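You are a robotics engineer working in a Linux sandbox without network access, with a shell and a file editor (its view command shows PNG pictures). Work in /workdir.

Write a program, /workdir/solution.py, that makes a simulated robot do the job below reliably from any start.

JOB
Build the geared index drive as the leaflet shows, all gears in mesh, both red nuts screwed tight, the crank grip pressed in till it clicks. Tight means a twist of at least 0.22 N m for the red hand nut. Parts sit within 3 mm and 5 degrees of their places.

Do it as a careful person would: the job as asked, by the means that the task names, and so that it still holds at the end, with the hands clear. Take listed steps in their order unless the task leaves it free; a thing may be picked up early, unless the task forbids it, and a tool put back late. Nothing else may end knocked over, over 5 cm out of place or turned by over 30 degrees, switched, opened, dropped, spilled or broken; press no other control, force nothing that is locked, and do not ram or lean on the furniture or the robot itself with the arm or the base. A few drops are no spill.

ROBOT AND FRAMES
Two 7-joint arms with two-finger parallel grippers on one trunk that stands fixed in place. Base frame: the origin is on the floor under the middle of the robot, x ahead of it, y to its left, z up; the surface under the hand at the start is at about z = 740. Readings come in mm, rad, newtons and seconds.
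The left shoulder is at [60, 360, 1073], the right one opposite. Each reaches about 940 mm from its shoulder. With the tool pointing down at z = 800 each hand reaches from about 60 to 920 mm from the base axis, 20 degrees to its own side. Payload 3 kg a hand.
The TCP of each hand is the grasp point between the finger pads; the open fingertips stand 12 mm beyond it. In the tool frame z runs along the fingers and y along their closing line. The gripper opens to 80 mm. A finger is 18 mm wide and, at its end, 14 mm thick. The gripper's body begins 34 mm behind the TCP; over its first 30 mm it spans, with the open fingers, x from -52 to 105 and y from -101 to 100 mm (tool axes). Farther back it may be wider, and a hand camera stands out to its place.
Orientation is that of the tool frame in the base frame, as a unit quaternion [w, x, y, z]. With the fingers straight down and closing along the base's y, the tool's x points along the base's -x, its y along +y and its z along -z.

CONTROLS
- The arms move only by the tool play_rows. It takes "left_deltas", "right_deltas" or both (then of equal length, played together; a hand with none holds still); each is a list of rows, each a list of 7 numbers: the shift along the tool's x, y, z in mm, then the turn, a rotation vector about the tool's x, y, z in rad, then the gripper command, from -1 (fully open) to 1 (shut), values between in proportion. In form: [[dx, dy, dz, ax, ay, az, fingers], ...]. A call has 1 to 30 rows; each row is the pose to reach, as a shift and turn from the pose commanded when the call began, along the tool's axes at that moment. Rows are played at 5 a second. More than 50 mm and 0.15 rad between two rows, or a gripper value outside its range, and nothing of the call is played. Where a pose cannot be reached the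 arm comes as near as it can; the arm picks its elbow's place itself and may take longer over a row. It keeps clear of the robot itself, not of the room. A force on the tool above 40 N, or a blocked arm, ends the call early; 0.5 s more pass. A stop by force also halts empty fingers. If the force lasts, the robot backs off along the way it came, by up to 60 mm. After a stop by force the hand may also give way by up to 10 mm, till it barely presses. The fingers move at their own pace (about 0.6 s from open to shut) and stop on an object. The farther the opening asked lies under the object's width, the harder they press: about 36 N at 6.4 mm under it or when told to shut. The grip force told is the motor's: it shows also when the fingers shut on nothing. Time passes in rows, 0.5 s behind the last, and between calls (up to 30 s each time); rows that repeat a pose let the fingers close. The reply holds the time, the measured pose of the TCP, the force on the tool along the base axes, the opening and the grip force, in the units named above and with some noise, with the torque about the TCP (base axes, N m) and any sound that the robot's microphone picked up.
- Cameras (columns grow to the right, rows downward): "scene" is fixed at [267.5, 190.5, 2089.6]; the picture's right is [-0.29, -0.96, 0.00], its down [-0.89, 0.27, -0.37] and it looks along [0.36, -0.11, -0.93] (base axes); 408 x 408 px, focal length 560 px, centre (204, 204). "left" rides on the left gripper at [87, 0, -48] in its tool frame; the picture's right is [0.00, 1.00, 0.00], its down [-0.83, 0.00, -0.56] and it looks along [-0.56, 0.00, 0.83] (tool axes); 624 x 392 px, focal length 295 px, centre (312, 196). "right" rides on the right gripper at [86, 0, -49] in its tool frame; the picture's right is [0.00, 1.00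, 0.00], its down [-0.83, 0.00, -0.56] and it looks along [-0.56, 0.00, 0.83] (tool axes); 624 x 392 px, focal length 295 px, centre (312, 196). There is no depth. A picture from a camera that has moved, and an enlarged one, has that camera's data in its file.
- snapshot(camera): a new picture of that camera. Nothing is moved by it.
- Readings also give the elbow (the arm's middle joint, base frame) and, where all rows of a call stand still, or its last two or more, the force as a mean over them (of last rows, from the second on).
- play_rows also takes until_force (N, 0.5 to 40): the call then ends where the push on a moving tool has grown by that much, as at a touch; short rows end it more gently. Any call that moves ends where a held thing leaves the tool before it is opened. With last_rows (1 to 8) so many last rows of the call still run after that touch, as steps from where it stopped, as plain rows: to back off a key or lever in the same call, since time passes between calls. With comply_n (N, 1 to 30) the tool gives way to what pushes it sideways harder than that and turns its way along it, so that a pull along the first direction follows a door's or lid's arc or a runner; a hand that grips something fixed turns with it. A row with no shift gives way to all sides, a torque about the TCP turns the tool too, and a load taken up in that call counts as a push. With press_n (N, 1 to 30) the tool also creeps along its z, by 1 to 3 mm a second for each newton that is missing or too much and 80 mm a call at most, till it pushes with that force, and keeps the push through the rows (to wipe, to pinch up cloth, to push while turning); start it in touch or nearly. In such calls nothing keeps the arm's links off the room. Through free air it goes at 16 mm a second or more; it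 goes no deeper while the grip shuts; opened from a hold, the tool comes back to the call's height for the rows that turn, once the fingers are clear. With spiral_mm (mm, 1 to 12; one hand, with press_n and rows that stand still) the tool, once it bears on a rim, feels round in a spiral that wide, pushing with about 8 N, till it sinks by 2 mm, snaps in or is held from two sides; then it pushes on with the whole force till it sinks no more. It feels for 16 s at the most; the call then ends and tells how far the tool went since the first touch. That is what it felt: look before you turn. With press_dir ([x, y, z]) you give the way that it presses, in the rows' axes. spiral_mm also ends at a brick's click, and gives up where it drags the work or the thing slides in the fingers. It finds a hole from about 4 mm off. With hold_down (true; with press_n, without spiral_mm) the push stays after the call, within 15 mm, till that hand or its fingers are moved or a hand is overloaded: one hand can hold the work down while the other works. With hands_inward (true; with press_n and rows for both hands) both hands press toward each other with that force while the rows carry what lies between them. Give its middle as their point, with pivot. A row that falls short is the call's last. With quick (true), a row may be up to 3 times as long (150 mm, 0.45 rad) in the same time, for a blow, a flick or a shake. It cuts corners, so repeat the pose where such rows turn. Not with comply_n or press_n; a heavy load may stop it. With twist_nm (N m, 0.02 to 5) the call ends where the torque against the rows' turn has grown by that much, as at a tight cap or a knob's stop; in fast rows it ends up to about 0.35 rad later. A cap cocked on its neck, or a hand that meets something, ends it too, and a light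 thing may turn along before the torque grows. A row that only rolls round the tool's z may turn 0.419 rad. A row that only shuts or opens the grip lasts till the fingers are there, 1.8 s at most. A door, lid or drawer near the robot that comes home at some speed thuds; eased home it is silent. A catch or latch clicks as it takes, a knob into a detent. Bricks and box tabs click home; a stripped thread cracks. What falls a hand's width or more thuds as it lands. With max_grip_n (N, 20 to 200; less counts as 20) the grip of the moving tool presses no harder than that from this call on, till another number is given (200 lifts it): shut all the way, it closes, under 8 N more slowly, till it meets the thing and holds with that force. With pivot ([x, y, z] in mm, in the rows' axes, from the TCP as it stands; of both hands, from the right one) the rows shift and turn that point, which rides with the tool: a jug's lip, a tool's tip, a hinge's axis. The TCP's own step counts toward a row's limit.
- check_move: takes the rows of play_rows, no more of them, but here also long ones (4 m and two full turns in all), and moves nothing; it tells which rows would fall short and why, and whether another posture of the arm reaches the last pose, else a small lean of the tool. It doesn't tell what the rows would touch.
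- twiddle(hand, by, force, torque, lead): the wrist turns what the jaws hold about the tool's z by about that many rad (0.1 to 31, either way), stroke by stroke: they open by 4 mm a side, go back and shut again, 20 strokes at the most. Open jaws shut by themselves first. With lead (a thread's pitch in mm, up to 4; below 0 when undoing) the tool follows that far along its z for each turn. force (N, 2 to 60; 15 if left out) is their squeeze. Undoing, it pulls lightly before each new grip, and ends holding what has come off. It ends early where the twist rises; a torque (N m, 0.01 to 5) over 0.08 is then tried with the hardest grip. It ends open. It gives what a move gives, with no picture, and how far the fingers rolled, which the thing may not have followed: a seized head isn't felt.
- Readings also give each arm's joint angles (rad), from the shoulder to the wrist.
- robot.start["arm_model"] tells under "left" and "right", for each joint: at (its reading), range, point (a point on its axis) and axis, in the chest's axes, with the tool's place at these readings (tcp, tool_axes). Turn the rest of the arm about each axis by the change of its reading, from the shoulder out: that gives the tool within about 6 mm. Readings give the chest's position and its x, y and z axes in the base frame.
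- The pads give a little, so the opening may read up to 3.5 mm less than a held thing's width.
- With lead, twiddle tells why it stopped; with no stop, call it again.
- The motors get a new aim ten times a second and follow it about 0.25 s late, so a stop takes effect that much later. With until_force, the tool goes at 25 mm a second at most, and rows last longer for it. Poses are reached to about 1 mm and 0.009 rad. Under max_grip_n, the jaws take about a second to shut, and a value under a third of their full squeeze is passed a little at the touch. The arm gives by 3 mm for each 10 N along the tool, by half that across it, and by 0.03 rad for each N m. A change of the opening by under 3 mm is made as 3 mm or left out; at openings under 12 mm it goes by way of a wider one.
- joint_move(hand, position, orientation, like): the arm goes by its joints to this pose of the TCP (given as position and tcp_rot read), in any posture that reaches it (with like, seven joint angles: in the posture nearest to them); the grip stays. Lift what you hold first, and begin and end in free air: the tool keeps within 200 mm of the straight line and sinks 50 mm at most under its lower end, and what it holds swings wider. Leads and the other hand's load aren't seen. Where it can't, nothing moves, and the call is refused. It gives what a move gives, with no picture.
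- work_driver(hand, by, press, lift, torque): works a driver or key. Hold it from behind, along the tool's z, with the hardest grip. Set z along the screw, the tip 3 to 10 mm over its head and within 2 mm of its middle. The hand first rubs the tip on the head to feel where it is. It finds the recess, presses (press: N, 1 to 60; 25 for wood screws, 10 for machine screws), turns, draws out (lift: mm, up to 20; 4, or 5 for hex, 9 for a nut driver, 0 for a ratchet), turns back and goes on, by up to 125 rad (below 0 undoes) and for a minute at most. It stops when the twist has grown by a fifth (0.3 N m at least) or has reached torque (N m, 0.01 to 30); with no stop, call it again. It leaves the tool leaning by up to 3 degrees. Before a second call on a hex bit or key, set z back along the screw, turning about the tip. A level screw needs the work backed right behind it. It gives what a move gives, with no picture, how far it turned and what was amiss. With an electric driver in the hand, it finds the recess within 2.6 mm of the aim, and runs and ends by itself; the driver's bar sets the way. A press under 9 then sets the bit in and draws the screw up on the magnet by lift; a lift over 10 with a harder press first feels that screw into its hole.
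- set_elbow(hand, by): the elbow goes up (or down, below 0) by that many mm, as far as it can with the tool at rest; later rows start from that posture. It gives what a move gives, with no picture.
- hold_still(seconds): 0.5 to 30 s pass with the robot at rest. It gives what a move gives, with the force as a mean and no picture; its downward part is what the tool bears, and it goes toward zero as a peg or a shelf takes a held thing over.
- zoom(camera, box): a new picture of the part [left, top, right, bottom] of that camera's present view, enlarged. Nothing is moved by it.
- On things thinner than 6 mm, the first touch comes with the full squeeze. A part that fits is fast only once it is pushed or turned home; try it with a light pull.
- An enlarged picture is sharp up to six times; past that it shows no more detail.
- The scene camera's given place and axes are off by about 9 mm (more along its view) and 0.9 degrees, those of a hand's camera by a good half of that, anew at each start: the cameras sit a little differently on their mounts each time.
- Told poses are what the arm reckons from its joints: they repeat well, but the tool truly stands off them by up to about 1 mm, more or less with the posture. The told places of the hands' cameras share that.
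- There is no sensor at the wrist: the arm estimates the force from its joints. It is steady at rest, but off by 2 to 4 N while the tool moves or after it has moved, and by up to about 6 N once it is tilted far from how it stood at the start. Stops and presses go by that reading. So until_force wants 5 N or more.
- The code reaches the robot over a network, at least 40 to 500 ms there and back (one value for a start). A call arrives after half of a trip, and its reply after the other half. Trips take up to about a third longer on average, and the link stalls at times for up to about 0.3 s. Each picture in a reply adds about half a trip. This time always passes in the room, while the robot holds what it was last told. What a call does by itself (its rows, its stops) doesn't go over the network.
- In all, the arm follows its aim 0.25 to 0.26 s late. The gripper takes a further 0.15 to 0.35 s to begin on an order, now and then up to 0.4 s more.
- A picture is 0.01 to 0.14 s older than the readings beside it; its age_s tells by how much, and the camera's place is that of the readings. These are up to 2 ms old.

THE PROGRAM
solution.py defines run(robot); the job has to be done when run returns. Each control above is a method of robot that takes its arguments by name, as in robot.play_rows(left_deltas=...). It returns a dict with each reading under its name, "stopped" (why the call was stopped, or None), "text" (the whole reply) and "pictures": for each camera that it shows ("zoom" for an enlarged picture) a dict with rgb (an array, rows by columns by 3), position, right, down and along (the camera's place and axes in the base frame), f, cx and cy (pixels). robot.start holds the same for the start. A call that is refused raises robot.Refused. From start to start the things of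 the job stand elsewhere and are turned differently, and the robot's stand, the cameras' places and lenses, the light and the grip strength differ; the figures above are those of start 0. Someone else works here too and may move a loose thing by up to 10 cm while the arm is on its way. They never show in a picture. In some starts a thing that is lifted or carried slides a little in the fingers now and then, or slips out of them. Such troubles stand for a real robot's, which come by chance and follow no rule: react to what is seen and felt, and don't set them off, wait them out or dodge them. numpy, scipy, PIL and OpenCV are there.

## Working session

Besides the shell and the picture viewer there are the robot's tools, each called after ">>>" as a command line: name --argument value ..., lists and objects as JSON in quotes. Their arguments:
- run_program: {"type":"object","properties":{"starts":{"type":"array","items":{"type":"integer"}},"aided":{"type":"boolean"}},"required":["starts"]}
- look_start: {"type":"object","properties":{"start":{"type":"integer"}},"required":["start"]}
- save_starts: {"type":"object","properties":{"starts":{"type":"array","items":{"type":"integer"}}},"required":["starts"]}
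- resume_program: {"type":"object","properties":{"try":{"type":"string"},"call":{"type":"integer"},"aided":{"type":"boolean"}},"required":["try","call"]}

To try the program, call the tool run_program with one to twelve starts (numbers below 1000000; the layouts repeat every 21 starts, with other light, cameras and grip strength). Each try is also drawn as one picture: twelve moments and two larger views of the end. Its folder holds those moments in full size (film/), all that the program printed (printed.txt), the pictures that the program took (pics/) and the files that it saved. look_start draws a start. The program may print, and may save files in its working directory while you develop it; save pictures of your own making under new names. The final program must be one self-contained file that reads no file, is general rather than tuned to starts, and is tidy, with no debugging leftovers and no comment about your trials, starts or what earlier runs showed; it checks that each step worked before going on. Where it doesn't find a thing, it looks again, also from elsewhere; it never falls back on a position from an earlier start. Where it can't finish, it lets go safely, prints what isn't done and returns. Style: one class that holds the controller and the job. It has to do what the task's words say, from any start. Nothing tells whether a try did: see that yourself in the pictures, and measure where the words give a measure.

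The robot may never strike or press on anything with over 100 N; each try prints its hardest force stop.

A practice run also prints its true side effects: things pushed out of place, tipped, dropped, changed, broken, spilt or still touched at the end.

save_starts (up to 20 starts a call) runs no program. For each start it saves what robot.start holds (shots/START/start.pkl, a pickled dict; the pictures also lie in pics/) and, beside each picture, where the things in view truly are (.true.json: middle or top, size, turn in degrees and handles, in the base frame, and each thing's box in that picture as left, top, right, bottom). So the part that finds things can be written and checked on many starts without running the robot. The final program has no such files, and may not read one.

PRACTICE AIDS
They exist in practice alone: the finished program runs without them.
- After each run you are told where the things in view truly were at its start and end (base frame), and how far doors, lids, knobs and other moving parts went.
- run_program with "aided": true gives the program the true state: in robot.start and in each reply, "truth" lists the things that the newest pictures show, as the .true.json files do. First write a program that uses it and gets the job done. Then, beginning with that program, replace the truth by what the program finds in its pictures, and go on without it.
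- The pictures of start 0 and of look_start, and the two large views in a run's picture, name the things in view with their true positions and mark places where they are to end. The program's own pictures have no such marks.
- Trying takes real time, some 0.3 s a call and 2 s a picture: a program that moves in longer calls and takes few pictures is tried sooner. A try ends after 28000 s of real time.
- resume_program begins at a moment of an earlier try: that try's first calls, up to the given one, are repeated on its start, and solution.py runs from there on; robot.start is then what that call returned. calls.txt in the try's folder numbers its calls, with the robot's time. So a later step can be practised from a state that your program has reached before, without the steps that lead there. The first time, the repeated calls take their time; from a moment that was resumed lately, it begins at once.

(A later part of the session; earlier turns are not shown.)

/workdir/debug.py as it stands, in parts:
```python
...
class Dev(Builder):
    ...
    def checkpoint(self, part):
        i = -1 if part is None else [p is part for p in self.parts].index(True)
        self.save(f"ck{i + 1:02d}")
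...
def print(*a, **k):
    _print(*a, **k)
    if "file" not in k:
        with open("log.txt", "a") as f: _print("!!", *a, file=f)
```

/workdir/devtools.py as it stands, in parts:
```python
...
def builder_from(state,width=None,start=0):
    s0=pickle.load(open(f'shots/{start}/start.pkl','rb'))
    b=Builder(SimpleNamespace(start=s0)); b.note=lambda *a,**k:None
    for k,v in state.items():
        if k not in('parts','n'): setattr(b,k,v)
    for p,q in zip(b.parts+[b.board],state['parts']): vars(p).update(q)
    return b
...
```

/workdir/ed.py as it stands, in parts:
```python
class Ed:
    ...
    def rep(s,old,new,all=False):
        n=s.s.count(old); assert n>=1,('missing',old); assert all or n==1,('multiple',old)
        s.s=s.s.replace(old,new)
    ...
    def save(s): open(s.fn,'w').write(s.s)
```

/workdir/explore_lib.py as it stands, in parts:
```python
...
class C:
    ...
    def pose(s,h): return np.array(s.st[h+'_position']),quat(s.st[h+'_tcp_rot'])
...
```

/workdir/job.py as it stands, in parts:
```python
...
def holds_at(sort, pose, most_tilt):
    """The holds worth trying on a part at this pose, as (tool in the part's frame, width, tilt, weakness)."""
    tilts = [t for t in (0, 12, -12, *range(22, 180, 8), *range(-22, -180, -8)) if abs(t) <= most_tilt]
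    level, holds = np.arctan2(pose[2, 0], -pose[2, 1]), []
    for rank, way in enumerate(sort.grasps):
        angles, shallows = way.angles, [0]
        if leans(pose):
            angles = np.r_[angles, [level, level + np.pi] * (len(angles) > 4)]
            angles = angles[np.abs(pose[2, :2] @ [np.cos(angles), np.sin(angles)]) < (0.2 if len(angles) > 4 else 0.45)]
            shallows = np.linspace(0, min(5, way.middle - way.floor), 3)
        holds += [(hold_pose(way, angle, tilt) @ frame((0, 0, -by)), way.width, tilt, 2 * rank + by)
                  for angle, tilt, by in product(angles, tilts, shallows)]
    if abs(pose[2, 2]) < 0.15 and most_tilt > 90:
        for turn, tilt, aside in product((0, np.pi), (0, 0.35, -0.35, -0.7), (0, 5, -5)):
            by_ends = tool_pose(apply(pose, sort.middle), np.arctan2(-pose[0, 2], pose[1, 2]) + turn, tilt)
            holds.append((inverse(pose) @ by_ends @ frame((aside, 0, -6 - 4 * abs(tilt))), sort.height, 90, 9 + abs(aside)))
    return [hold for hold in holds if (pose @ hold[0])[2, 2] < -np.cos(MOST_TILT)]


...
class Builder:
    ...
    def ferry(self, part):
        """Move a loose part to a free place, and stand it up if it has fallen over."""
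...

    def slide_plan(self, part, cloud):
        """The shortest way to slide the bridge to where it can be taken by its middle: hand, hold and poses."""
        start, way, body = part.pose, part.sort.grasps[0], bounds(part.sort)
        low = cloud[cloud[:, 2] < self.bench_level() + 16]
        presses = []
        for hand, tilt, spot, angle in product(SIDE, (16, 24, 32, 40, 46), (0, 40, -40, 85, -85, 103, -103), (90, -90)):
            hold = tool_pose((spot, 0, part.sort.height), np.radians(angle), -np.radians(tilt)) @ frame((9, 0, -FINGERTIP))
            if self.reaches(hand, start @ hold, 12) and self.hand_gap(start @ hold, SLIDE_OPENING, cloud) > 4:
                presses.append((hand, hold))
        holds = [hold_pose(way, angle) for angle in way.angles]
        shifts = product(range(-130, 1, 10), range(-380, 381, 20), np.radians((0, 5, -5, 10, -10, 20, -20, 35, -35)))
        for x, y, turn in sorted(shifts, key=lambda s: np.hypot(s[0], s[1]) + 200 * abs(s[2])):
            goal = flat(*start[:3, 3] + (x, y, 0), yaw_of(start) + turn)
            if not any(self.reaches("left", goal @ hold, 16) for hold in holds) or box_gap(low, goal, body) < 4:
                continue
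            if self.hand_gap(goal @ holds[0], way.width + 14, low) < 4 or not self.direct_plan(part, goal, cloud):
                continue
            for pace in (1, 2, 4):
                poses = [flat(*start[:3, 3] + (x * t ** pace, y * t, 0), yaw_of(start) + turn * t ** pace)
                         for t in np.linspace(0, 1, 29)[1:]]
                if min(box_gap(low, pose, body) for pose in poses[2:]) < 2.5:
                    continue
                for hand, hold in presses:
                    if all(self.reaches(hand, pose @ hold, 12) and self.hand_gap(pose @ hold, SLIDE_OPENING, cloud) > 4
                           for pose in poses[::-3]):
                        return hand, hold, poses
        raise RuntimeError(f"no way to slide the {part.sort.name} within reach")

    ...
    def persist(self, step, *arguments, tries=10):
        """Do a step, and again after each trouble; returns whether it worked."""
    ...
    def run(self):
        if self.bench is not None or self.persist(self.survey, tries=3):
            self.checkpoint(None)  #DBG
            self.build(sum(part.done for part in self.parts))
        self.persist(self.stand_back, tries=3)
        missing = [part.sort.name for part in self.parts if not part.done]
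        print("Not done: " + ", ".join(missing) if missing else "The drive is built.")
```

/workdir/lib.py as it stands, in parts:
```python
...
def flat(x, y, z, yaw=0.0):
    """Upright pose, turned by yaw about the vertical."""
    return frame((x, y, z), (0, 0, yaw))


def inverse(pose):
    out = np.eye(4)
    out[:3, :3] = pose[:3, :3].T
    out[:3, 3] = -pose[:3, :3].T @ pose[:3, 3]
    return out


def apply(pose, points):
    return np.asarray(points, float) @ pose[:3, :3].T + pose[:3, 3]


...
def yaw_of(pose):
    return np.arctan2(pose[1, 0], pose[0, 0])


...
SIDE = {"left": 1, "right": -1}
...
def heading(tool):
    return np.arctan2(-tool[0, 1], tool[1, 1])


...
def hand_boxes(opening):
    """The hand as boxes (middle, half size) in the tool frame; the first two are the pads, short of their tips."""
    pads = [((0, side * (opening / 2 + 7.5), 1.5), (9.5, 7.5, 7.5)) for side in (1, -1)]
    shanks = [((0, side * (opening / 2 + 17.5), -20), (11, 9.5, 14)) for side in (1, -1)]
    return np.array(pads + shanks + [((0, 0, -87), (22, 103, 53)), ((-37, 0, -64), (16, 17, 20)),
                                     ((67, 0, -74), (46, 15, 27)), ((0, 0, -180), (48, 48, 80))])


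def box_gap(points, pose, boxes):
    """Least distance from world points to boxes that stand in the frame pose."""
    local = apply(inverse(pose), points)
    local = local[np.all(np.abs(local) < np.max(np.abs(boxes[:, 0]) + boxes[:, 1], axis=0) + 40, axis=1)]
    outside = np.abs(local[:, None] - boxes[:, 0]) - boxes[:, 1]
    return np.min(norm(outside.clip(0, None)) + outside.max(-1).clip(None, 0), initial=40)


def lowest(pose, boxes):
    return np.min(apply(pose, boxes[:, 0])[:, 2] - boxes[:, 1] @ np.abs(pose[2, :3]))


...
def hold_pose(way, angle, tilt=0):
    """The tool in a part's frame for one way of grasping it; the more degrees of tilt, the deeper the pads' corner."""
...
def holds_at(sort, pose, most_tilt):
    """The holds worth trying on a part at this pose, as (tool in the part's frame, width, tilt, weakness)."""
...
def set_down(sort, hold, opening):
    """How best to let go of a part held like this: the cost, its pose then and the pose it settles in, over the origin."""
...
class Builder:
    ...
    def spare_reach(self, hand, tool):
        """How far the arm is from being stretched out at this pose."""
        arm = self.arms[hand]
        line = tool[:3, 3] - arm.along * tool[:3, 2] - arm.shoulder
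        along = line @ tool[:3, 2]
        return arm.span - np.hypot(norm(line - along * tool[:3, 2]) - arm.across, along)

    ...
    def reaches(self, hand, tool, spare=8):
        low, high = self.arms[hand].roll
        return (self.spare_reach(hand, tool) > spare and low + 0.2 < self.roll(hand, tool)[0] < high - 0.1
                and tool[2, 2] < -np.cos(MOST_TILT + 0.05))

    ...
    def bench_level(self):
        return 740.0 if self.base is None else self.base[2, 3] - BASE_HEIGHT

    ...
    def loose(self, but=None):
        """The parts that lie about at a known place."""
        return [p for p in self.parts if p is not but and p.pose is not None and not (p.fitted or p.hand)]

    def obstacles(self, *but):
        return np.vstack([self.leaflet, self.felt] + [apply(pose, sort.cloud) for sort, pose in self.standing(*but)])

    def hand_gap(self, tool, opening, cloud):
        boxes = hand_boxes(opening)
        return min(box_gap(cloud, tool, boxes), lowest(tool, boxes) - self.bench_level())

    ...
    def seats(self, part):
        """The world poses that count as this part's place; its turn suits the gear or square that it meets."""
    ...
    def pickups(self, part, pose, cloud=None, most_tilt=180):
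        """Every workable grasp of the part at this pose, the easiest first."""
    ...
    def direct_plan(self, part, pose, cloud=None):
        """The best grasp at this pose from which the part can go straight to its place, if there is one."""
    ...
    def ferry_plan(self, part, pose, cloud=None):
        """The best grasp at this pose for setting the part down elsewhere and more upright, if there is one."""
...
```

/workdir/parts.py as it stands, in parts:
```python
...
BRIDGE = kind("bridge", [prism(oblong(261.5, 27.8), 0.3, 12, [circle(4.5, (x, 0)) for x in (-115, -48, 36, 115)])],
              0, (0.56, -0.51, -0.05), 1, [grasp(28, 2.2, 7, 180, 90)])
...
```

```bash
cd /workdir && cat vis.py; cat debug.py main_std.py main_stress.py build.py t25.py lg.sh tr.sh
```

```text
from itertools import product
from types import SimpleNamespace

import cv2
import numpy as np
from scipy.ndimage import maximum_filter1d
from scipy.optimize import least_squares
from scipy.spatial.transform import Rotation

# ---------------------------------------------------------------- poses (4 x 4, mm)

def frame(at=(0, 0, 0), turn=(0, 0, 0)):
    """Pose from a position and a rotation vector."""
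    pose = np.eye(4)
    pose[:3, :3] = cv2.Rodrigues(np.array(turn, float))[0]
    pose[:3, 3] = at
    return pose


def flat(x, y, z, yaw=0.0):
    """Upright pose, turned by yaw about the vertical."""
    return frame((x, y, z), (0, 0, yaw))


def inverse(pose):
    out = np.eye(4)
    out[:3, :3] = pose[:3, :3].T
    out[:3, 3] = -pose[:3, :3].T @ pose[:3, 3]
    return out


def apply(pose, points):
    return np.asarray(points, float) @ pose[:3, :3].T + pose[:3, 3]


def turn_of(pose):
    return Rotation.from_matrix(pose[:3, :3]).as_rotvec()


def yaw_of(pose):
    return np.arctan2(pose[1, 0], pose[0, 0])


def lean_of(pose):
    return np.arccos(np.clip(pose[2, 2], -1, 1))


def wrap(angle, period=2 * np.pi):
    return (angle + period / 2) % period - period / 2


def norm(vector):
    return np.linalg.norm(vector, axis=-1)


# ---------------------------------------------------------------- shapes

def circle(radius, at=(0, 0)):
    a = np.linspace(0, 2 * np.pi, 48, endpoint=False)
    return np.c_[np.cos(a), np.sin(a)] * radius + at


def oblong(length, width, at=(0, 0)):
    return np.array([[1, 1], [-1, 1], [-1, -1], [1, -1]]) * [length / 2, width / 2] + at


def prism(outline, low, high, holes=(), rims=(0, 1), sides=True):
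    """An outline drawn up from low to high; rims and sides name the edges that show."""
    origin = outline.min(0) - 1
    cell = max(0.2, np.ptp(outline, axis=0).max() / 700)
    size = np.ceil((outline.max(0) + 1 - origin) / cell).astype(int)
    mask = np.zeros(size[::-1], np.uint8)
    for ring, value in [(outline, 1)] + [(hole, 0) for hole in holes]:
        cv2.fillPoly(mask, [np.round((ring - origin) / cell * 16).astype(np.int32)], value, shift=4)
    mask = cv2.erode(mask, np.ones((3, 3), np.uint8), iterations=2)
    return SimpleNamespace(outline=outline, holes=list(holes), low=low, high=high, rims=rims, sides=sides,
                           origin=origin, cell=cell, mask=mask, profile=None)


def turned(profile):
    """A shape turned from (z, radius) points: discs to hide what is behind it, and the profile for its outline."""
    discs = [prism(circle(min(a[1], b[1])), a[0], b[0], rims=(), sides=False)
             for a, b in zip(profile, profile[1:]) if b[0] - a[0] > 2]
    discs[0].profile = np.array(profile, float)
    return discs


def silhouette(profile, eye, step):
    """Points and tangents on the outline of a turned shape."""
    lengths = np.r_[0, np.cumsum(norm(np.diff(profile, axis=0)))]
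    z, radii = (np.interp(np.union1d(lengths, np.arange(step / 2, lengths[-1], step)), lengths, v) for v in profile.T)
    rings = np.outer(radii, np.exp(1j * np.linspace(0, 2 * np.pi, max(24, int(60 / step)), endpoint=False)))
    mesh = np.dstack([rings.real, rings.imag, z[:, None] + 0 * rings.real])
    up, around = np.diff(mesh, axis=0), np.roll(mesh, -1, 1) - mesh
    facing = (np.cross(around[:-1] + around[1:], up) * (eye - mesh[:-1])).sum(2) > 0
    sides, rims = facing != np.roll(facing, 1, 1), facing[1:] != facing[:-1]
    tangents = np.vstack([up[sides], around[1:-1][rims]])
    return np.vstack([(mesh[:-1] + up / 2)[sides], (mesh + around / 2)[1:-1][rims]]), tangents / norm(tangents)[:, None]


def ring_samples(ring, step):
    """Evenly spaced points and tangents round a closed line."""
    sides = np.roll(ring, -1, 0) - ring
    lengths = norm(sides)
    ends = np.cumsum(lengths)
    count = max(16, int(ends[-1] / step))
    along = (np.arange(count) + 0.5) * ends[-1] / count
    i = np.searchsorted(ends, along)
    tangents = sides[i] / lengths[i, None]
    return ring[i] + tangents * (along - ends[i] + lengths[i])[:, None], tangents


def edges_of(solids, eye, step):
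    """Points and tangents on the edges of a shape, as seen from eye (in the shape's frame)."""
    points, tangents = [], []
    for solid in solids:
        if solid.profile is not None:
            p, t = silhouette(solid.profile, eye, step)
            points.append(p)
            tangents.append(t)
        for rim in solid.rims:
            for ring in [solid.outline] + solid.holes:
                p, t = ring_samples(ring, step)
                points.append(np.c_[p, np.full(len(p), (solid.low, solid.high)[rim])])
                tangents.append(np.c_[t, np.zeros(len(t))])
        if not solid.sides:
            continue
        feet = solid.outline
        if len(feet) > 4:
            sides, rays = np.roll(feet, -1, 0) - feet, eye[:2] - feet
            facing = sides[:, 0] * rays[:, 1] > sides[:, 1] * rays[:, 0]
            feet = feet[facing != np.roll(facing, 1)]
        z = np.arange(solid.low + step, solid.high - step / 2, step)
        for foot in feet:
            points.append(np.c_[np.tile(foot, (len(z), 1)), z])
            tangents.append(np.tile([0., 0, 1], (len(z), 1)))
    return np.vstack(points), np.vstack(tangents)


def hidden(points, eye, solids):
    """Which points have one of the solids between them and the eye (all in the solids' frame)."""
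    rays = eye - points
    rays[np.abs(rays) < 1e-6] = 1e-6
    out = np.zeros(len(points), bool)
    for solid in solids:
        a = (np.r_[solid.origin, solid.low + 0.3] - points) / rays
        b = (np.r_[solid.outline.max(0), solid.high - 0.3] - points) / rays
        enter = np.minimum(a, b).max(1).clip(0, None)
        leave = np.maximum(a, b).min(1).clip(None, 1)
        i = np.flatnonzero((leave > enter) & ~out)
        t = enter[i, None] + (leave - enter)[i, None] * np.linspace(0, 1, 24)
        cells = np.rint((points[i, None, :2] + t[..., None] * rays[i, None, :2] - solid.origin) / solid.cell).astype(int)
        rows, columns = solid.mask.shape
        out[i] = solid.mask[cells[..., 1].clip(0, rows - 1), cells[..., 0].clip(0, columns - 1)].any(1)
    return out


# ---------------------------------------------------------------- pictures

def make_view(picture, mount=np.eye(4), blockers=()):
    """A picture with its camera's told pose, its corrected pose and what may hide things in it."""
    told = np.eye(4)
    axes = np.c_[picture["right"], picture["down"], picture["along"]]
    told[:3, :3] = Rotation.from_matrix(axes).as_matrix()
    told[:3, 3] = picture["position"]
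    image = cv2.GaussianBlur(picture["rgb"].astype(np.float32), (0, 0), 0.8)
    return SimpleNamespace(image=image, told=told, pose=told @ mount, f=picture["f"], blockers=list(blockers),
                           centre=np.array([picture["cx"], picture["cy"]]) - 0.5, size=np.array(image.shape[1::-1]))


def project(view, points):
    local = apply(inverse(view.pose), points)
    return view.centre + view.f * local[..., :2] / local[..., 2:].clip(1, None)


def sample(image, pixels):
    pixels = np.ascontiguousarray(pixels, np.float32)
    return cv2.remap(image, pixels, None, cv2.INTER_LINEAR, borderMode=cv2.BORDER_REPLICATE)


def in_sight(view, points, margin=4):
    """Which world points lie inside the picture with nothing known in front of them."""
    pixels = project(view, points)
    seen = np.all((pixels > margin) & (pixels < view.size - 1 - margin), axis=1)
    for solids, pose in view.blockers:
        back = inverse(pose)
        seen[seen] = ~hidden(apply(back, points[seen]), apply(back, view.pose[:3, 3]), solids)
    return seen


def visible_edges(view, solids, pose, spacing=5):
    """The shape's edge points that the view shows, their pixels and normals, and which run across the shape's x."""
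    eye = apply(inverse(pose), view.pose[:3, 3])
    points, tangents = edges_of(solids, eye, max(0.6, spacing * norm(eye) / view.f))
    seen = in_sight(view, apply(pose, points))
    seen[seen] = ~hidden(points[seen], eye, solids)
    points, tangents = points[seen], tangents[seen]
    pixels = project(view, apply(pose, points))
    along = project(view, apply(pose, points + 0.1 * tangents)) - pixels
    along /= norm(along)[:, None] + 1e-9
    return points, pixels, np.c_[-along[:, 1], along[:, 0]], np.abs(tangents[:, 1]) > 0.6


def edge_profiles(view, pixels, normals, reach):
    """Contrast across each edge point, in whole pixels out to reach on either side."""
    steps = np.arange(-reach - 1, reach + 2)
    line = pixels[:, None] + normals[:, None] * steps[:, None]
    side = normals[:, None, ::-1] * [1.2, -1.2]
    colour = (sample(view.image, line - side) + sample(view.image, line) + sample(view.image, line + side)) / 3
    return norm(colour[:, 2:] - colour[:, :-2]) / np.sqrt(colour[:, 1:-1].mean(2) + 40)


def nearest_edges(view, pixels, normals, reach):
    """Offset to the likeliest picture edge along each normal, and a weight that is 0 where none shows."""
    contrast = edge_profiles(view, pixels, normals, reach + 1)
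    before, middle, after = contrast[:, :-2], contrast[:, 1:-1], contrast[:, 2:]
    steps = np.arange(-reach, reach + 1)
    merit = np.sqrt(middle) * ((middle >= before) & (middle > after)) * np.exp(-(steps / reach) ** 2)
    rows, i = np.arange(len(pixels)), merit.argmax(1)
    a, b, c = before[rows, i], middle[rows, i], after[rows, i]
    offsets = steps[i] + (0.5 * (a - c) / np.minimum(a - 2 * b + c, -1e-6)).clip(-0.5, 0.5)
    return offsets, ((b - 0.3) / 0.9).clip(0, 1) * (merit[rows, i] > 0)


def edge_field(image):
    """The direction of the edge at each pixel as a doubled angle (cosine, sine), fading where the edge is weak."""
    gx, gy = (cv2.Sobel(image, cv2.CV_32F, *d, scale=0.25) for d in ((1, 0), (0, 1)))
    doubled = ((gx + 1j * gy) ** 2).sum(2)
    strength = np.sqrt(np.abs(doubled) / (image.mean(2) + 40))
    doubled *= np.minimum(1, strength / 1.5) / (np.abs(doubled) + 1e-6)
    return np.float32(np.dstack([doubled.real, doubled.imag]))


def likely_poses(view, solids, poses, shifts, count):
    """Of all the poses, each moved by all the shifts, those whose edges suit the picture best."""
    scale = min(1.0, 1.5 * norm(poses[0][:3, 3] - view.pose[:3, 3]) / view.f)
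    small = cv2.resize(view.image, None, fx=scale, fy=scale, interpolation=cv2.INTER_AREA)
    field = cv2.GaussianBlur(edge_field(small), (0, 0), 0.8)
    found = []
    for pose in poses:
        points, _, normals, _ = visible_edges(view, solids, pose, 2 / scale)
        if len(points) > 8:
            pixels = (project(view, apply(pose, points) + shifts[:, None]) + 0.5) * scale - 0.5
            scores = ((sample(field, pixels) @ [1, 1j]) * (normals @ [1, -1j]) ** 2).real.sum(1) / (len(points) + 20)
            found.append((scores.max(), frame(shifts[scores.argmax()]) @ pose))
    return [pose for _, pose in sorted(found, key=lambda f: -f[0])[:count]]


def fit_edges(views, solids, model, spread, reaches):
    """Fit parameters so that the shape's edges lie on those in the views.

    model(x, view) gives the shape's pose in that view; x starts at zero, within about spread.
    reaches are the search widths of the rounds in mm. Returns x and the share of edges that were met,
    in which those along and those across the shape count alike.
    """
    spread = np.array(spread, float)
    x = np.zeros(len(spread))
    share = 0.0
    for reach in reaches:
        slopes, rows = [], []
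        for view in views:
            pose = model(x, view)
            points, pixels, normals, across = visible_edges(view, solids, pose)
            if len(points) < 8:
                continue
            world = apply(pose, points)
            per_mm = view.f / np.median(apply(inverse(view.pose), world)[:, 2])
            width = int(np.clip(round(reach * per_mm), 2, 60))
            offsets, weight = nearest_edges(view, pixels, normals, width)
            moved = [project(view, apply(model(x + d, view), points)) - pixels for d in np.diag(spread * 1e-3)]
            slopes.append(np.array([(m * normals).sum(1) * 1e3 for m in moved]).T)
            rows.append([offsets, weight, np.full(len(points), 0.3 * width), across])
        if not slopes:
            return x, 0.0
        slope, (miss, weight, scale, across) = np.vstack(slopes), np.hstack(rows)
        step = np.zeros(len(x))
        for _ in range(6):
            w = weight / (1 + ((miss - slope @ step) / scale) ** 2) ** 2 / (2 * scale) ** 2
            step = np.linalg.solve((slope.T * w) @ slope + np.eye(len(x)), slope.T @ (w * miss) - x / spread)
        x = x + step * spread
        met = (np.abs(miss - slope @ step) < 1.6 * scale) * np.minimum(1, 2 * weight)
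        share = np.sqrt(np.prod([met[across == side].sum() / (np.sum(across == side) + 1) for side in (0, 1)]))
    return x, share
import pickle, time, base64, zlib, traceback
np.set_printoptions(suppress=True, precision=2, linewidth=250)
def _fmt(a):
    if isinstance(a, np.ndarray) and a.shape == (4, 4):
        return f"<{a[0,3]:.1f} {a[1,3]:.1f} {a[2,3]:.1f} yaw {np.degrees(yaw_of(a)):.1f} lean {np.degrees(lean_of(a)):.1f}>"
    if isinstance(a, (float, np.floating)): return f"{a:.2f}"
    return str(a).replace("np.float64", "").replace("np.float32", "").replace("array", "")
class Dev(Builder):
    count = 0; calls = 0; t0 = time.time(); out = []
    def note(self, *a, views=None, sort=None):
        tag = ""
        if views:
            Dev.count += 1
            pose = next(x for x in a if isinstance(x, np.ndarray) and x.shape == (4, 4))
            v = views[0]; img = v.image.clip(0, 255).astype(np.uint8).copy()
            for p in visible_edges(v, sort.solids, pose)[1]:
                cv2.circle(img, tuple(int(t) for t in np.round(p * 16)), 10, (255, 0, 255), -1, cv2.LINE_AA, 4)
            tag = f"o{Dev.count:03d}"
            cv2.imwrite(f"{tag}_{a[0]}_{sort.name.replace(' ', '_')}.jpg", img[..., ::-1])
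            pickle.dump(dict(tag=a[0], sort=sort.name, pose=pose, views=[dict(image=cv2.imencode('.png', w.image.clip(0,255).round().astype(np.uint8))[1], told=w.told, pose=w.pose, f=w.f, centre=w.centre, size=w.size, tool=w.tool) for w in views],
                             width=dict(left=self.opening('left'), right=self.opening('right')), state=self.dump()), open(f"{tag}.pkl", "wb"))
        self.log(f"[{self.robot.n} {self.state['clock']:.0f}s]", tag, *map(_fmt, a))
    def log(self, *a):
        with open("log.txt", "a") as f: print(*a, file=f)
    def dump(self):
        ps = [dict((k, v) for k, v in vars(p).items() if k not in ("sort", "mate", "pin", "level")) for p in self.parts + [self.board]]
        return dict(parts=ps, n=self.robot.n, **{k: getattr(self, k) for k in KEEP})
    def checkpoint(self, part):
        i = -1 if part is None else [p is part for p in self.parts].index(True)
        self.save(f"ck{i + 1:02d}")
    def save(self, name):
        pickle.dump(dict(self.dump(), start=slim(self.robot.start)), open(name + ".pkl", "wb"))
        self.note("CHECKPOINT", name, f"real {time.time() - Dev.t0:.0f}s")
    def recover(self, attempt):
        if attempt: self.save(f"tr{self.robot.n:04d}")
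        super().recover(attempt)
    def restore(self, d):
        for k in KEEP:
            if k in d: setattr(self, k, d[k])
        for p, q in zip(self.parts + [self.board], d["parts"]): vars(p).update({"done": q["fitted"], **q})
KEEP = ("active", "jaw", "mount", "lens", "base", "bench", "leaflet", "arms", "felt", "looks")
def slim(start):
    return {**start, "pictures": {h: {**p, "rgb": np.zeros_like(p["rgb"])} for h, p in start["pictures"].items() if h != "scene"}}
def begin(robot, Dev=Dev):
    r = Counter(robot)
    if CK is None: return Dev(r)
    r.start = CK["start"]; r.n = CK["n"]
    b = Dev(r); b.restore(CK); b.state.update(robot.start)
    return b
class Counter:
    def __init__(s, robot): s.r = robot; s.n = 0; s.start = robot.start; s.Refused = robot.Refused
    def __getattr__(s, k):
        f = getattr(s.r, k)
        def g(**kw):
            s.n += 1
            r = f(**kw)
            h = kw.get("hand") or kw.get("camera") or ("left" if "left_deltas" in kw else "right")
            if h in SIDE and h + "_position" in r:
                rows = kw.get(h + "_deltas")
                with open("trace.txt", "a") as o: print(s.n, k, h, r["clock"], r[h + "_position"], "F", r[h + "_contact_force"], "M", r[h + "_moment"], "w", r[h + "_gripper_width"], r[h + "_finger_force"], "q", r[h + "_joint angles"], (len(rows), np.round(rows[-1], 2).tolist()) if rows else "", {a: b for a, b in kw.items() if "deltas" not in a}, (r["stopped"] or "")[:70], file=o)
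            if r.get("truth") and k in ("zoom", "snapshot"):
                with open("truth.txt", "a") as o: print(s.n, "; ".join(f"{t['name']} {t['centre']} y{t['yaw']:.0f} t{t['tilt']}" for t in r["truth"] if "centre" in t), file=o)
            extra = [l for l in r["text"].split("\n") if l != r["stopped"] and not l.startswith(("stops so far", "clock", "left_", "right_", "chest", "left joints", "right joints", "taken")) and "f, cx and cy" not in l]
            if extra or r["stopped"]:
                with open("log.txt", "a") as o: print(f"   <{s.n} {k}>", r["stopped"], extra, file=o)
            return r
        return g
_print = print
def print(*a, **k):
    _print(*a, **k)
    if "file" not in k:
        with open("log.txt", "a") as f: _print("!!", *a, file=f)
def run(robot):
    b = begin(robot)
    try:
        b.run()
    except Exception:
        print(traceback.format_exc())
class Stress(Dev):
    doom = None; dropped = set(); P = 0.75
    def pick(self, part, option):
        super().pick(part, option)
        i = [p is part for p in self.parts].index(True)
        if i not in self.dropped and self.rng.uniform() < self.P * (0.4 if part.sort.name in BROAD else 1):
            self.doom = self.rng.uniform(0.05, 0.95)
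        self.dropped.add(i)
    def follow(self, hand, poses, **options):
        if self.doom is None or not self.held(hand) or len(poses) < 8:
            return super().follow(hand, poses, **options)
        k, self.doom = int(self.doom * (len(poses) - 3)) + 1, None
        if k > 20:
            super().follow(hand, poses[:k - 10]); poses = poses[k - 10:]; k = 10
        back = inverse(self.tool(hand)); wide = max(-1, 1 - (self.opening(hand) + 14) / 40)
        rows = [[*map(float, (back @ p)[:3, 3]), *map(float, turn_of(back @ p)), 1 if j < k - 1 else wide] for j, p in enumerate(poses[:k + 2])]
        self.call("play_rows", **{f"{hand}_deltas": rows})
        self.note("INJECTED", self.held(hand).sort.name, self.pose_of(self.held(hand)))
        self.call("hold_still", seconds=1)
        self.set_jaws(hand, 0)
    def look_round(self, part, at):
        found = super().look_round(part, at)
        truth = self.robot.snapshot(camera="scene").get("truth") or self.state.get("truth") or []
        self.note("FOUND" if found else "MISSED", part.sort.name, *([apply(part.pose, part.sort.middle).round(), part.pose] if found else []),
                  "truth", [(t["centre"], t["tilt"]) for t in truth if part.sort.name.split()[-1] in t["name"] and part.sort.name.split()[0] in t["name"] and "centre" in t])
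        return found
def run(robot):
    b = begin(robot, Stress)
    b.rng = np.random.default_rng(int(abs(robot.start["left_position"][0] * 10 + robot.start["right_position"][1] * 1000)) + SEED)
    try:
        b.run()
    except Exception:
        print(traceback.format_exc())
SEED = 0
import sys,os,pickle,base64,zlib
# build.py [final] | build.py [ckpt.pkl]
final=len(sys.argv)>1 and sys.argv[1]=='final'
src=''.join(open(f).read() for f in ('vis.py','parts.py','stray.py','job.py'))
clean=''.join(l for l in src.splitlines(True) if '#DBG' not in l)
open('lib.py','w').write(src)
if final: src=clean
else:
    src+='\n\n'+open('debug.py').read()
    if len(sys.argv)>1:
        d=pickle.load(open(sys.argv[1],'rb')); print('resume at call',d['n'])
        if 'start' not in d:
            import numpy as np
            st=pickle.load(open('shots/0/start.pkl','rb')); d['start']={**st,'pictures':{h:{**p,'rgb':np.zeros_like(p['rgb'])} for h,p in st['pictures'].items() if h!='scene'}}
        b=pickle.dumps(d)
        src+=f"\nCK = pickle.loads(zlib.decompress(base64.b64decode({base64.b64encode(zlib.compress(b))!r})))\n"
    else: src+="\nCK = None\n"
    src+=open('main_dev.py').read()
open('solution.py','w').write(src)
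from devtools import *
import sys,time
for s in sys.argv[1:]:
    d=pickle.load(open(f'runs/017_start{s}/ck00.pkl','rb')); d.pop('start'); b=builder_from(d); out=[]; t=time.time()
    for p in b.parts:
        plan=b.direct_plan(p,p.pose)
        if plan: out.append(f'{p.sort.name[:7]}:D{plan[1].tilt}')
        elif p.sort is BRIDGE: out.append('slide')
        else:
            f=b.ferry_plan(p,p.pose); out.append(f'{p.sort.name[:7]}:F{f[1].tilt}' if f else f'{p.sort.name}:NONE{p.pose[:2,3].round()}')
        p.pose=inverse(b.base)@b.seats(p)[0]; p.fitted=True
    print(s,f'{time.time()-t:.0f}s',*out,flush=True)
#!/bin/sh
sed 's/; the commanded pose now lies on the row.s line, as far along as the tool got//g; s/the force on the tool changed by as much as was asked/TOUCH/g' "$@" | cut -c1-${W:-260}
#!/bin/sh
# tr.sh run before after
grep -v "  close\|CHECKPOINT tr\| spot \|calibration view" runs/$1/log.txt | grep -B${2:-4} -A${3:-1} '^!! Tr' | W=${W:-190} ./lg.sh
```

```bash
cd /workdir && cat > t26.py <<'EOF'
from devtools import *
import sys,time
for s in sys.argv[1:]:
    d=pickle.load(open(f'runs/017_start{s}/ck00.pkl','rb')); d.pop('start'); b=builder_from(d)
    for p in b.parts[:10]:
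        p.pose=inverse(b.base)@b.seats(p)[0]; p.fitted=True
    print(s,[(p.sort.name,p.pose[:3,3].round(),round(np.degrees(yaw_of(p.pose)))) for p in b.loose()], b.board.pose[:3,3])
    for p in b.parts[10:12]:
        o=b.pickups(p,p.pose)
        print(' ',p.pose[:3,3].round(),len(o),[(x.hand,x.tilt,round(x.cost)) for x in o[:8]], b.direct_plan(p,p.pose) is not None, b.ferry_plan(p,p.pose) is not None)
        for x in o[:5]: print('    ',x.tilt,set_down(p.sort,x.hold,x.opening) is not None)
        for hand in SIDE:
            print('   ',hand,[ (t,round(max(b.spare_reach(hand,p.pose@hold_pose(p.sort.grasps[0],a,t)) for a in p.sort.grasps[0].angles))) for t in (0,12,-12,22,-22,30,-30)])
EOF
python3 t26.py 22 24; grep -n "nut" runs/017_start22/log.txt | head -20 | cut -c1-220;  grep -n "nut" runs/017_start24/log.txt | head -20 | cut -c1-220
```

```text
22 [('nut', array([ 800., -211.,  741.]), 49), ('nut', array([ 817., -124.,  741.]), 48), ('crank arm', array([761., 431., 741.]), -73), ('crank grip', array([639., 396., 751.]), 0)] [601.571 341.22  740.7  ]
  [ 800. -211.  741.] 31 [('right', 0, 1), ('right', 0, 1), ('right', 0, 2), ('right', 0, 2), ('right', 0, 3), ('right', 12, 5), ('right', 12, 5), ('right', -12, 6)] False True
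     0 True
     0 True
     0 True
     0 True
     0 True
    left [(0, -134), (12, -100), (-12, -100), (22, -77), (-22, -77), (30, -62), (-30, -62)]
    right [(0, 44), (12, 78), (-12, 78), (22, 100), (-22, 100), (30, 114), (-30, 114)]
  [ 817. -124.  741.] 0 [] False False
    left [(0, -98), (12, -63), (-12, -63), (22, -39), (-22, -39), (30, -24), (-30, -24)]
    right [(0, 6), (12, 39), (-12, 39), (22, 60), (-22, 60), (30, 74), (-30, 74)]
24 [('nut', array([858., -97., 741.]), 27), ('nut', array([ 776., -158.,  741.]), 27), ('crank arm', array([829., 421., 741.]), -106), ('crank grip', array([644., 421., 751.]), 0)] [618.34  359.632 740.8  ]
  [858. -97. 741.] 0 [] False False
    left [(0, -120), (12, -82), (-12, -82), (22, -56), (-22, -56), (30, -41), (-30, -41)]
    right [(0, -41), (12, -4), (-12, -4), (22, 21), (-22, 21), (30, 36), (-30, 36)]
  [ 776. -158.  741.] 29 [('right', 0, 1), ('right', 0, 1), ('right', 0, 3), ('right', 12, 5), ('right', -12, 5), ('right', -12, 6), ('right', 12, 6), ('right', -12, 6)] True True
     0 True
     0 True
     0 True
     12 True
     -12 True
    left [(0, -84), (12, -47), (-12, -47), (22, -22), (-22, -22), (30, -6), (-30, -6)]
    right [(0, 54), (12, 90), (-12, 90), (22, 114), (-22, 114), (30, 128), (-30, 128)]
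29:[75 112s]  spot nut [((0.82), ([ 800., -211.,  741.])), ((0.75), ([ 817., -124.,  741.])), ((0.65), ([ 800., -211.,  741.])), ((0.62), ([ 818., -123.,  741.])), ((0.58), ([ 817., -124.,  741.])), ((0.54), ([ 800., -21
196:[364 571s]  spot nut [(0.75, ([ 800., -211.,  741.])), (0.75, ([ 817., -124.,  741.]))]
208:[400 633s]  spot nut [((0.78), ([ 800., -211.,  740.])), ((0.76), ([ 817., -124.,  740.])), ((0.65), ([ 818., -123.,  740.])), ((0.65), ([ 801., -211.,  740.])), ((0.55), ([ 800., -211.,  740.])), ((0.54), ([ 818., -
220:[415 695s]  spot nut [(0.75, ([ 800., -211.,  740.])), (0.75, ([ 817., -124.,  740.]))]
237:[442 736s]  ferry nut 0.74 right 0 -11.35
238:[446 744s] o053 relocate nut 0.81 <801.6 -211.0 740.2 yaw 47.3 lean 0.0>
243:[455 760s] o054 hold nut 0.75 <576.0 91.7 769.6 yaw 104.9 lean 2.7> moved [ 0.   -0.26  1.78] [ 0.    2.61 -0.15] width 30.10
244:[459 766s]  direct nut 0.99 left 0 -15.40
245:[463 772s] o055 relocate nut 0.79 <575.4 90.0 740.3 yaw 104.0 lean 0.0>
250:!! Trouble: the nut slipped out of the fingers
253:[474 787s]  spot nut [(0.75, ([ 817., -124.,  740.]))]
257:[477 794s]  spot nut [(0.75, ([ 817., -124.,  740.]))]
261:[480 804s]  spot nut [(0.75, ([ 817., -124.,  740.]))]
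265:[483 812s]  spot nut [(0.75, ([ 817., -124.,  740.]))]
269:[486 819s]  spot nut [((0.51), ([ 819., -124.,  741.])), (0.45, ([ 817., -124.,  740.]))]
273:[489 827s]  spot nut [(0.75, ([ 819., -124.,  741.]))]
277:[492 834s]  spot nut [(0.75, ([ 819., -124.,  741.]))]
281:[495 840s]  spot nut [(0.75, ([ 819., -124.,  741.]))]
285:[498 848s]  spot nut [((0.6), ([ 818., -124.,  741.])), (0.45, ([ 819., -124.,  741.]))]
289:[501 855s]  spot nut [((0.62), ([ 818., -123.,  741.])), (0.45, ([ 818., -124.,  741.]))]
28:[72 118s]  spot nut [((0.76), ([858., -97., 741.])), ((0.64), ([862., -96., 741.])), ((0.64), ([859., -96., 741.])), ((0.58), ([ 776., -158.,  741.])), ((0.57), ([ 779., -158.,  741.])), ((0.55), ([860., -97., 741.]))
121:[229 393s]  spot nut [((0.59), ([860., -97., 741.])), ((0.53), ([ 777., -158.,  741.])), (0.45, ([858., -97., 741.])), (0.45, ([ 776., -158.,  741.]))]
215:[409 695s]  ferry nut 23.47 right -32 147.23
216:[413 706s] o052 relocate nut 0.77 <862.2 -96.3 740.1 yaw 26.6 lean 0.0>
224:[428 730s] o054 hold nut 0.71 <747.1 182.0 845.5 yaw 89.8 lean 0.1> moved [-0.36 -0.21  1.27] [-0.12 -0.03  0.17] width 30.20
247:!! Trouble: the nut didn't get tight
250:[470 834s]  spot nut [((0.62), ([ 777., -158.,  740.])), ((0.58), ([868., 214., 740.])), ((0.54), ([ 779., -158.,  740.])), ((0.51), ([ 778., -158.,  740.])), (0.45, ([ 777., -158.,  741.]))]
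253:[470 834s]  ferry nut 1.10 right 0 -32.91
254:[473 868s] o055 relocate nut 0.79 <779.9 -158.0 739.7 yaw 28.3 lean 0.0>
259:[482 885s] o056 hold nut 0.73 <572.4 89.6 768.6 yaw 105.0 lean 0.2> moved [-0.49  0.35 -0.04] [-0.02  0.5  -0.25] width 30.20
260:[486 892s]  direct nut 0.99 left 0 -15.11
261:[490 900s] o057 relocate nut 0.85 <573.2 88.4 740.0 yaw 104.1 lean 0.0>
270:[510 926s] o058 hold nut 0.73 <574.0 87.5 765.7 yaw 90.0 lean 1.0> moved [-1.46 -0.19  4.4 ] [-0.87 -0.33 -0.22] width 30.10
271:[514 935s]  direct nut 0.81 left 0 -30.09
272:[517 938s] o059 relocate nut 0.87 <571.9 89.6 740.0 yaw 89.1 lean 0.0>
279:[538 968s]  spot nut [(0.75, ([868., 214., 740.]))]
285:[546 989s] o060 hold nut 0.75 <573.6 88.5 770.3 yaw 90.2 lean 0.5> moved [-0.05  0.06 -0.2 ] [0.04 0.57 0.01] width 30.20
286:[550 995s]  direct nut 0.81 left 0 -30.35
287:[554 1000s] o061 relocate nut 0.85 <572.8 89.1 740.0 yaw 89.5 lean 0.0>
293:[567 1020s] o062 hold nut 0.73 <572.8 88.6 770.7 yaw 89.5 lean 0.6> moved [-0.05 -0.44 -0.22] [0.21 0.41 0.5 ] width 30.20
```

```bash
cd /workdir && cat > t26.py <<'EOF'
from devtools import *
import sys,time
for s,k in ((22,11),(24,10)):
    d=pickle.load(open(f'runs/017_start{s}/ck00.pkl','rb')); d.pop('start'); b=builder_from(d)
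    for p in b.parts[:10]:
        p.pose=inverse(b.base)@b.seats(p)[0]; p.fitted=True
    p=b.parts[k]; print(p.pose[:3,3], 'leaflet', b.leaflet[::24][:,:2].round().tolist()[::3])
    cloud=b.obstacles(p); own=apply(p.pose,p.sort.cloud)
    for hold,width,tilt,weak in holds_at(p.sort,p.pose,40):
        tool=p.pose@hold
        if b.reaches('right',tool):
            print(tilt, round(np.degrees(heading(tool))), 'low',round(lowest(tool,hand_boxes(width+14))-b.bench_level(),1),'gap',round(b.hand_gap(tool,width+7,cloud),1),'leaf',round(box_gap(b.leaflet,tool,hand_boxes(width+7)),1),'own',round(box_gap(own,tool,hand_boxes(width+7)),1))
EOF
python3 t26.py
```

```text
[ 816.814 -123.715  740.7  ] leaflet [[1215.0, 360.0], [1150.0, 330.0], [1000.0, 300.0], [928.0, 270.0], [925.0, 240.0], [923.0, 210.0], [925.0, 180.0], [925.0, 150.0], [921.0, 120.0], [920.0, 90.0], [920.0, 60.0], [920.0, 30.0], [920.0, 0.0], [918.0, -30.0], [916.0, -60.0], [915.0, -90.0], [915.0, -120.0], [920.0, -150.0], [960.0, -180.0], [1000.0, -210.0]]
12 -12 low 6.8 gap -0.0 leaf 40.0 own 3.6
22 -12 low 6.6 gap 0.4 leaf 40.0 own 3.6
30 -12 low 3.1 gap -3.3 leaf 40.0 own 3.6
38 -12 low -13.5 gap -13.5 leaf 40.0 own 3.6
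12 48 low 6.8 gap -10.5 leaf 40.0 own 3.7
22 48 low 6.6 gap -7.1 leaf 40.0 own 3.7
30 48 low 3.1 gap -4.1 leaf 40.0 own 3.7
38 48 low -13.5 gap -13.5 leaf 40.0 own 3.7
-12 168 low 6.8 gap -0.0 leaf 31.3 own 3.6
-22 168 low 6.6 gap 0.4 leaf 40.0 own 3.6
-30 168 low 6.3 gap -0.2 leaf 40.0 own 3.6
-38 168 low 6.1 gap -7.2 leaf 40.0 own 3.6
[858.104 -97.23  740.8  ] leaflet [[1141.0, 460.0], [1086.0, 430.0], [1026.0, 400.0], [966.0, 370.0], [927.0, 340.0], [927.0, 310.0], [927.0, 280.0], [926.0, 250.0], [927.0, 220.0], [926.0, 190.0], [926.0, 160.0], [926.0, 130.0], [926.0, 100.0], [926.0, 70.0], [926.0, 40.0], [926.0, 10.0], [929.0, -20.0], [927.0, -50.0], [946.0, -80.0], [1006.0, -110.0]]
38 -33 low -13.5 gap -14.9 leaf 38.7 own 3.6
22 27 low 6.6 gap -1.4 leaf 40.0 own 3.7
30 27 low 3.1 gap -8.1 leaf 40.0 own 3.7
38 27 low -13.5 gap -13.5 leaf 40.0 own 3.7
-38 147 low 6.1 gap -4.3 leaf 38.7 own 3.6
-22 -153 low 6.6 gap -1.4 leaf 26.6 own 3.7
-30 -153 low 6.3 gap -3.1 leaf 40.0 own 3.7
-38 -153 low 6.1 gap -10.7 leaf 40.0 own 3.7
```

```bash
cd /workdir && cat ed.py && python3 - <<'EOF'
from ed import Ed
e=Ed('job.py')
e.rep('''    tilts = [t for t in (0, 12, -12, *range(22, 180, 8), *range(-22, -180, -8)) if abs(t) <= most_tilt]
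''','''    tilts = [0] + [side * t for t in (12, 17, 22, 26, 30, 34, *range(38, 180, 8)) for side in (1, -1) if t <= most_tilt]
''')
e.rep('''    def slide_plan(self, part, cloud):
''','''    def make_room(self):
        """Move those parts away from the base that the drive would hem in by the time they are needed."""
        for count, part in enumerate(self.parts):
            if part.pose is not None and part.sort is not BRIDGE:
                built = [apply(self.base @ flat(*p.pin[:2], p.level), p.sort.cloud) for p in self.parts[:count]]
                cloud = np.vstack(built + [self.obstacles(*self.parts[:count + 1])])
                if not self.pickups(part, part.pose, cloud) and self.ferry_plan(part, part.pose):
                    self.ferry(part)

    def slide_plan(self, part, cloud):
''')
e.rep('''            self.checkpoint(None)  #DBG
''','''            self.checkpoint(None)  #DBG
            self.persist(self.make_room, tries=1)
''')
e.save()
EOF
cp main_std.py main_dev.py && python3 build.py && cat > t26.py <<'EOF'
from devtools import *
import sys,time
for s in range(21,31):
    d=pickle.load(open(f'runs/017_start{s}/ck00.pkl','rb')); d.pop('start'); b=builder_from(d); t=time.time()
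    b.ferry=lambda p: print('  ferry',p.sort.name,p.pose[:3,3].round(), b.ferry_plan(p,p.pose)[1].tilt)
    b.make_room(); print(s,round(time.time()-t,1))
EOF
python3 t26.py
```

```text
class Ed:
    def __init__(s,fn='job.py'): s.fn=fn; s.s=open(fn).read()
    def rep(s,old,new,all=False):
        n=s.s.count(old); assert n>=1,('missing',old); assert all or n==1,('multiple',old)
        s.s=s.s.replace(old,new)
    def between(s,a,b,new):
        i=s.s.index(a); j=s.s.index(b,i) if b else len(s.s)
        s.s=s.s[:i]+new+s.s[j:]
    def save(s): open(s.fn,'w').write(s.s)
21 5.8
  ferry nut [ 817. -124.  741.] 26
22 7.4
23 6.7
  ferry nut [858. -97. 741.] 22
24 7.0
25 6.9
26 8.0
27 9.0
28 8.3
29 6.4
30 6.4
```

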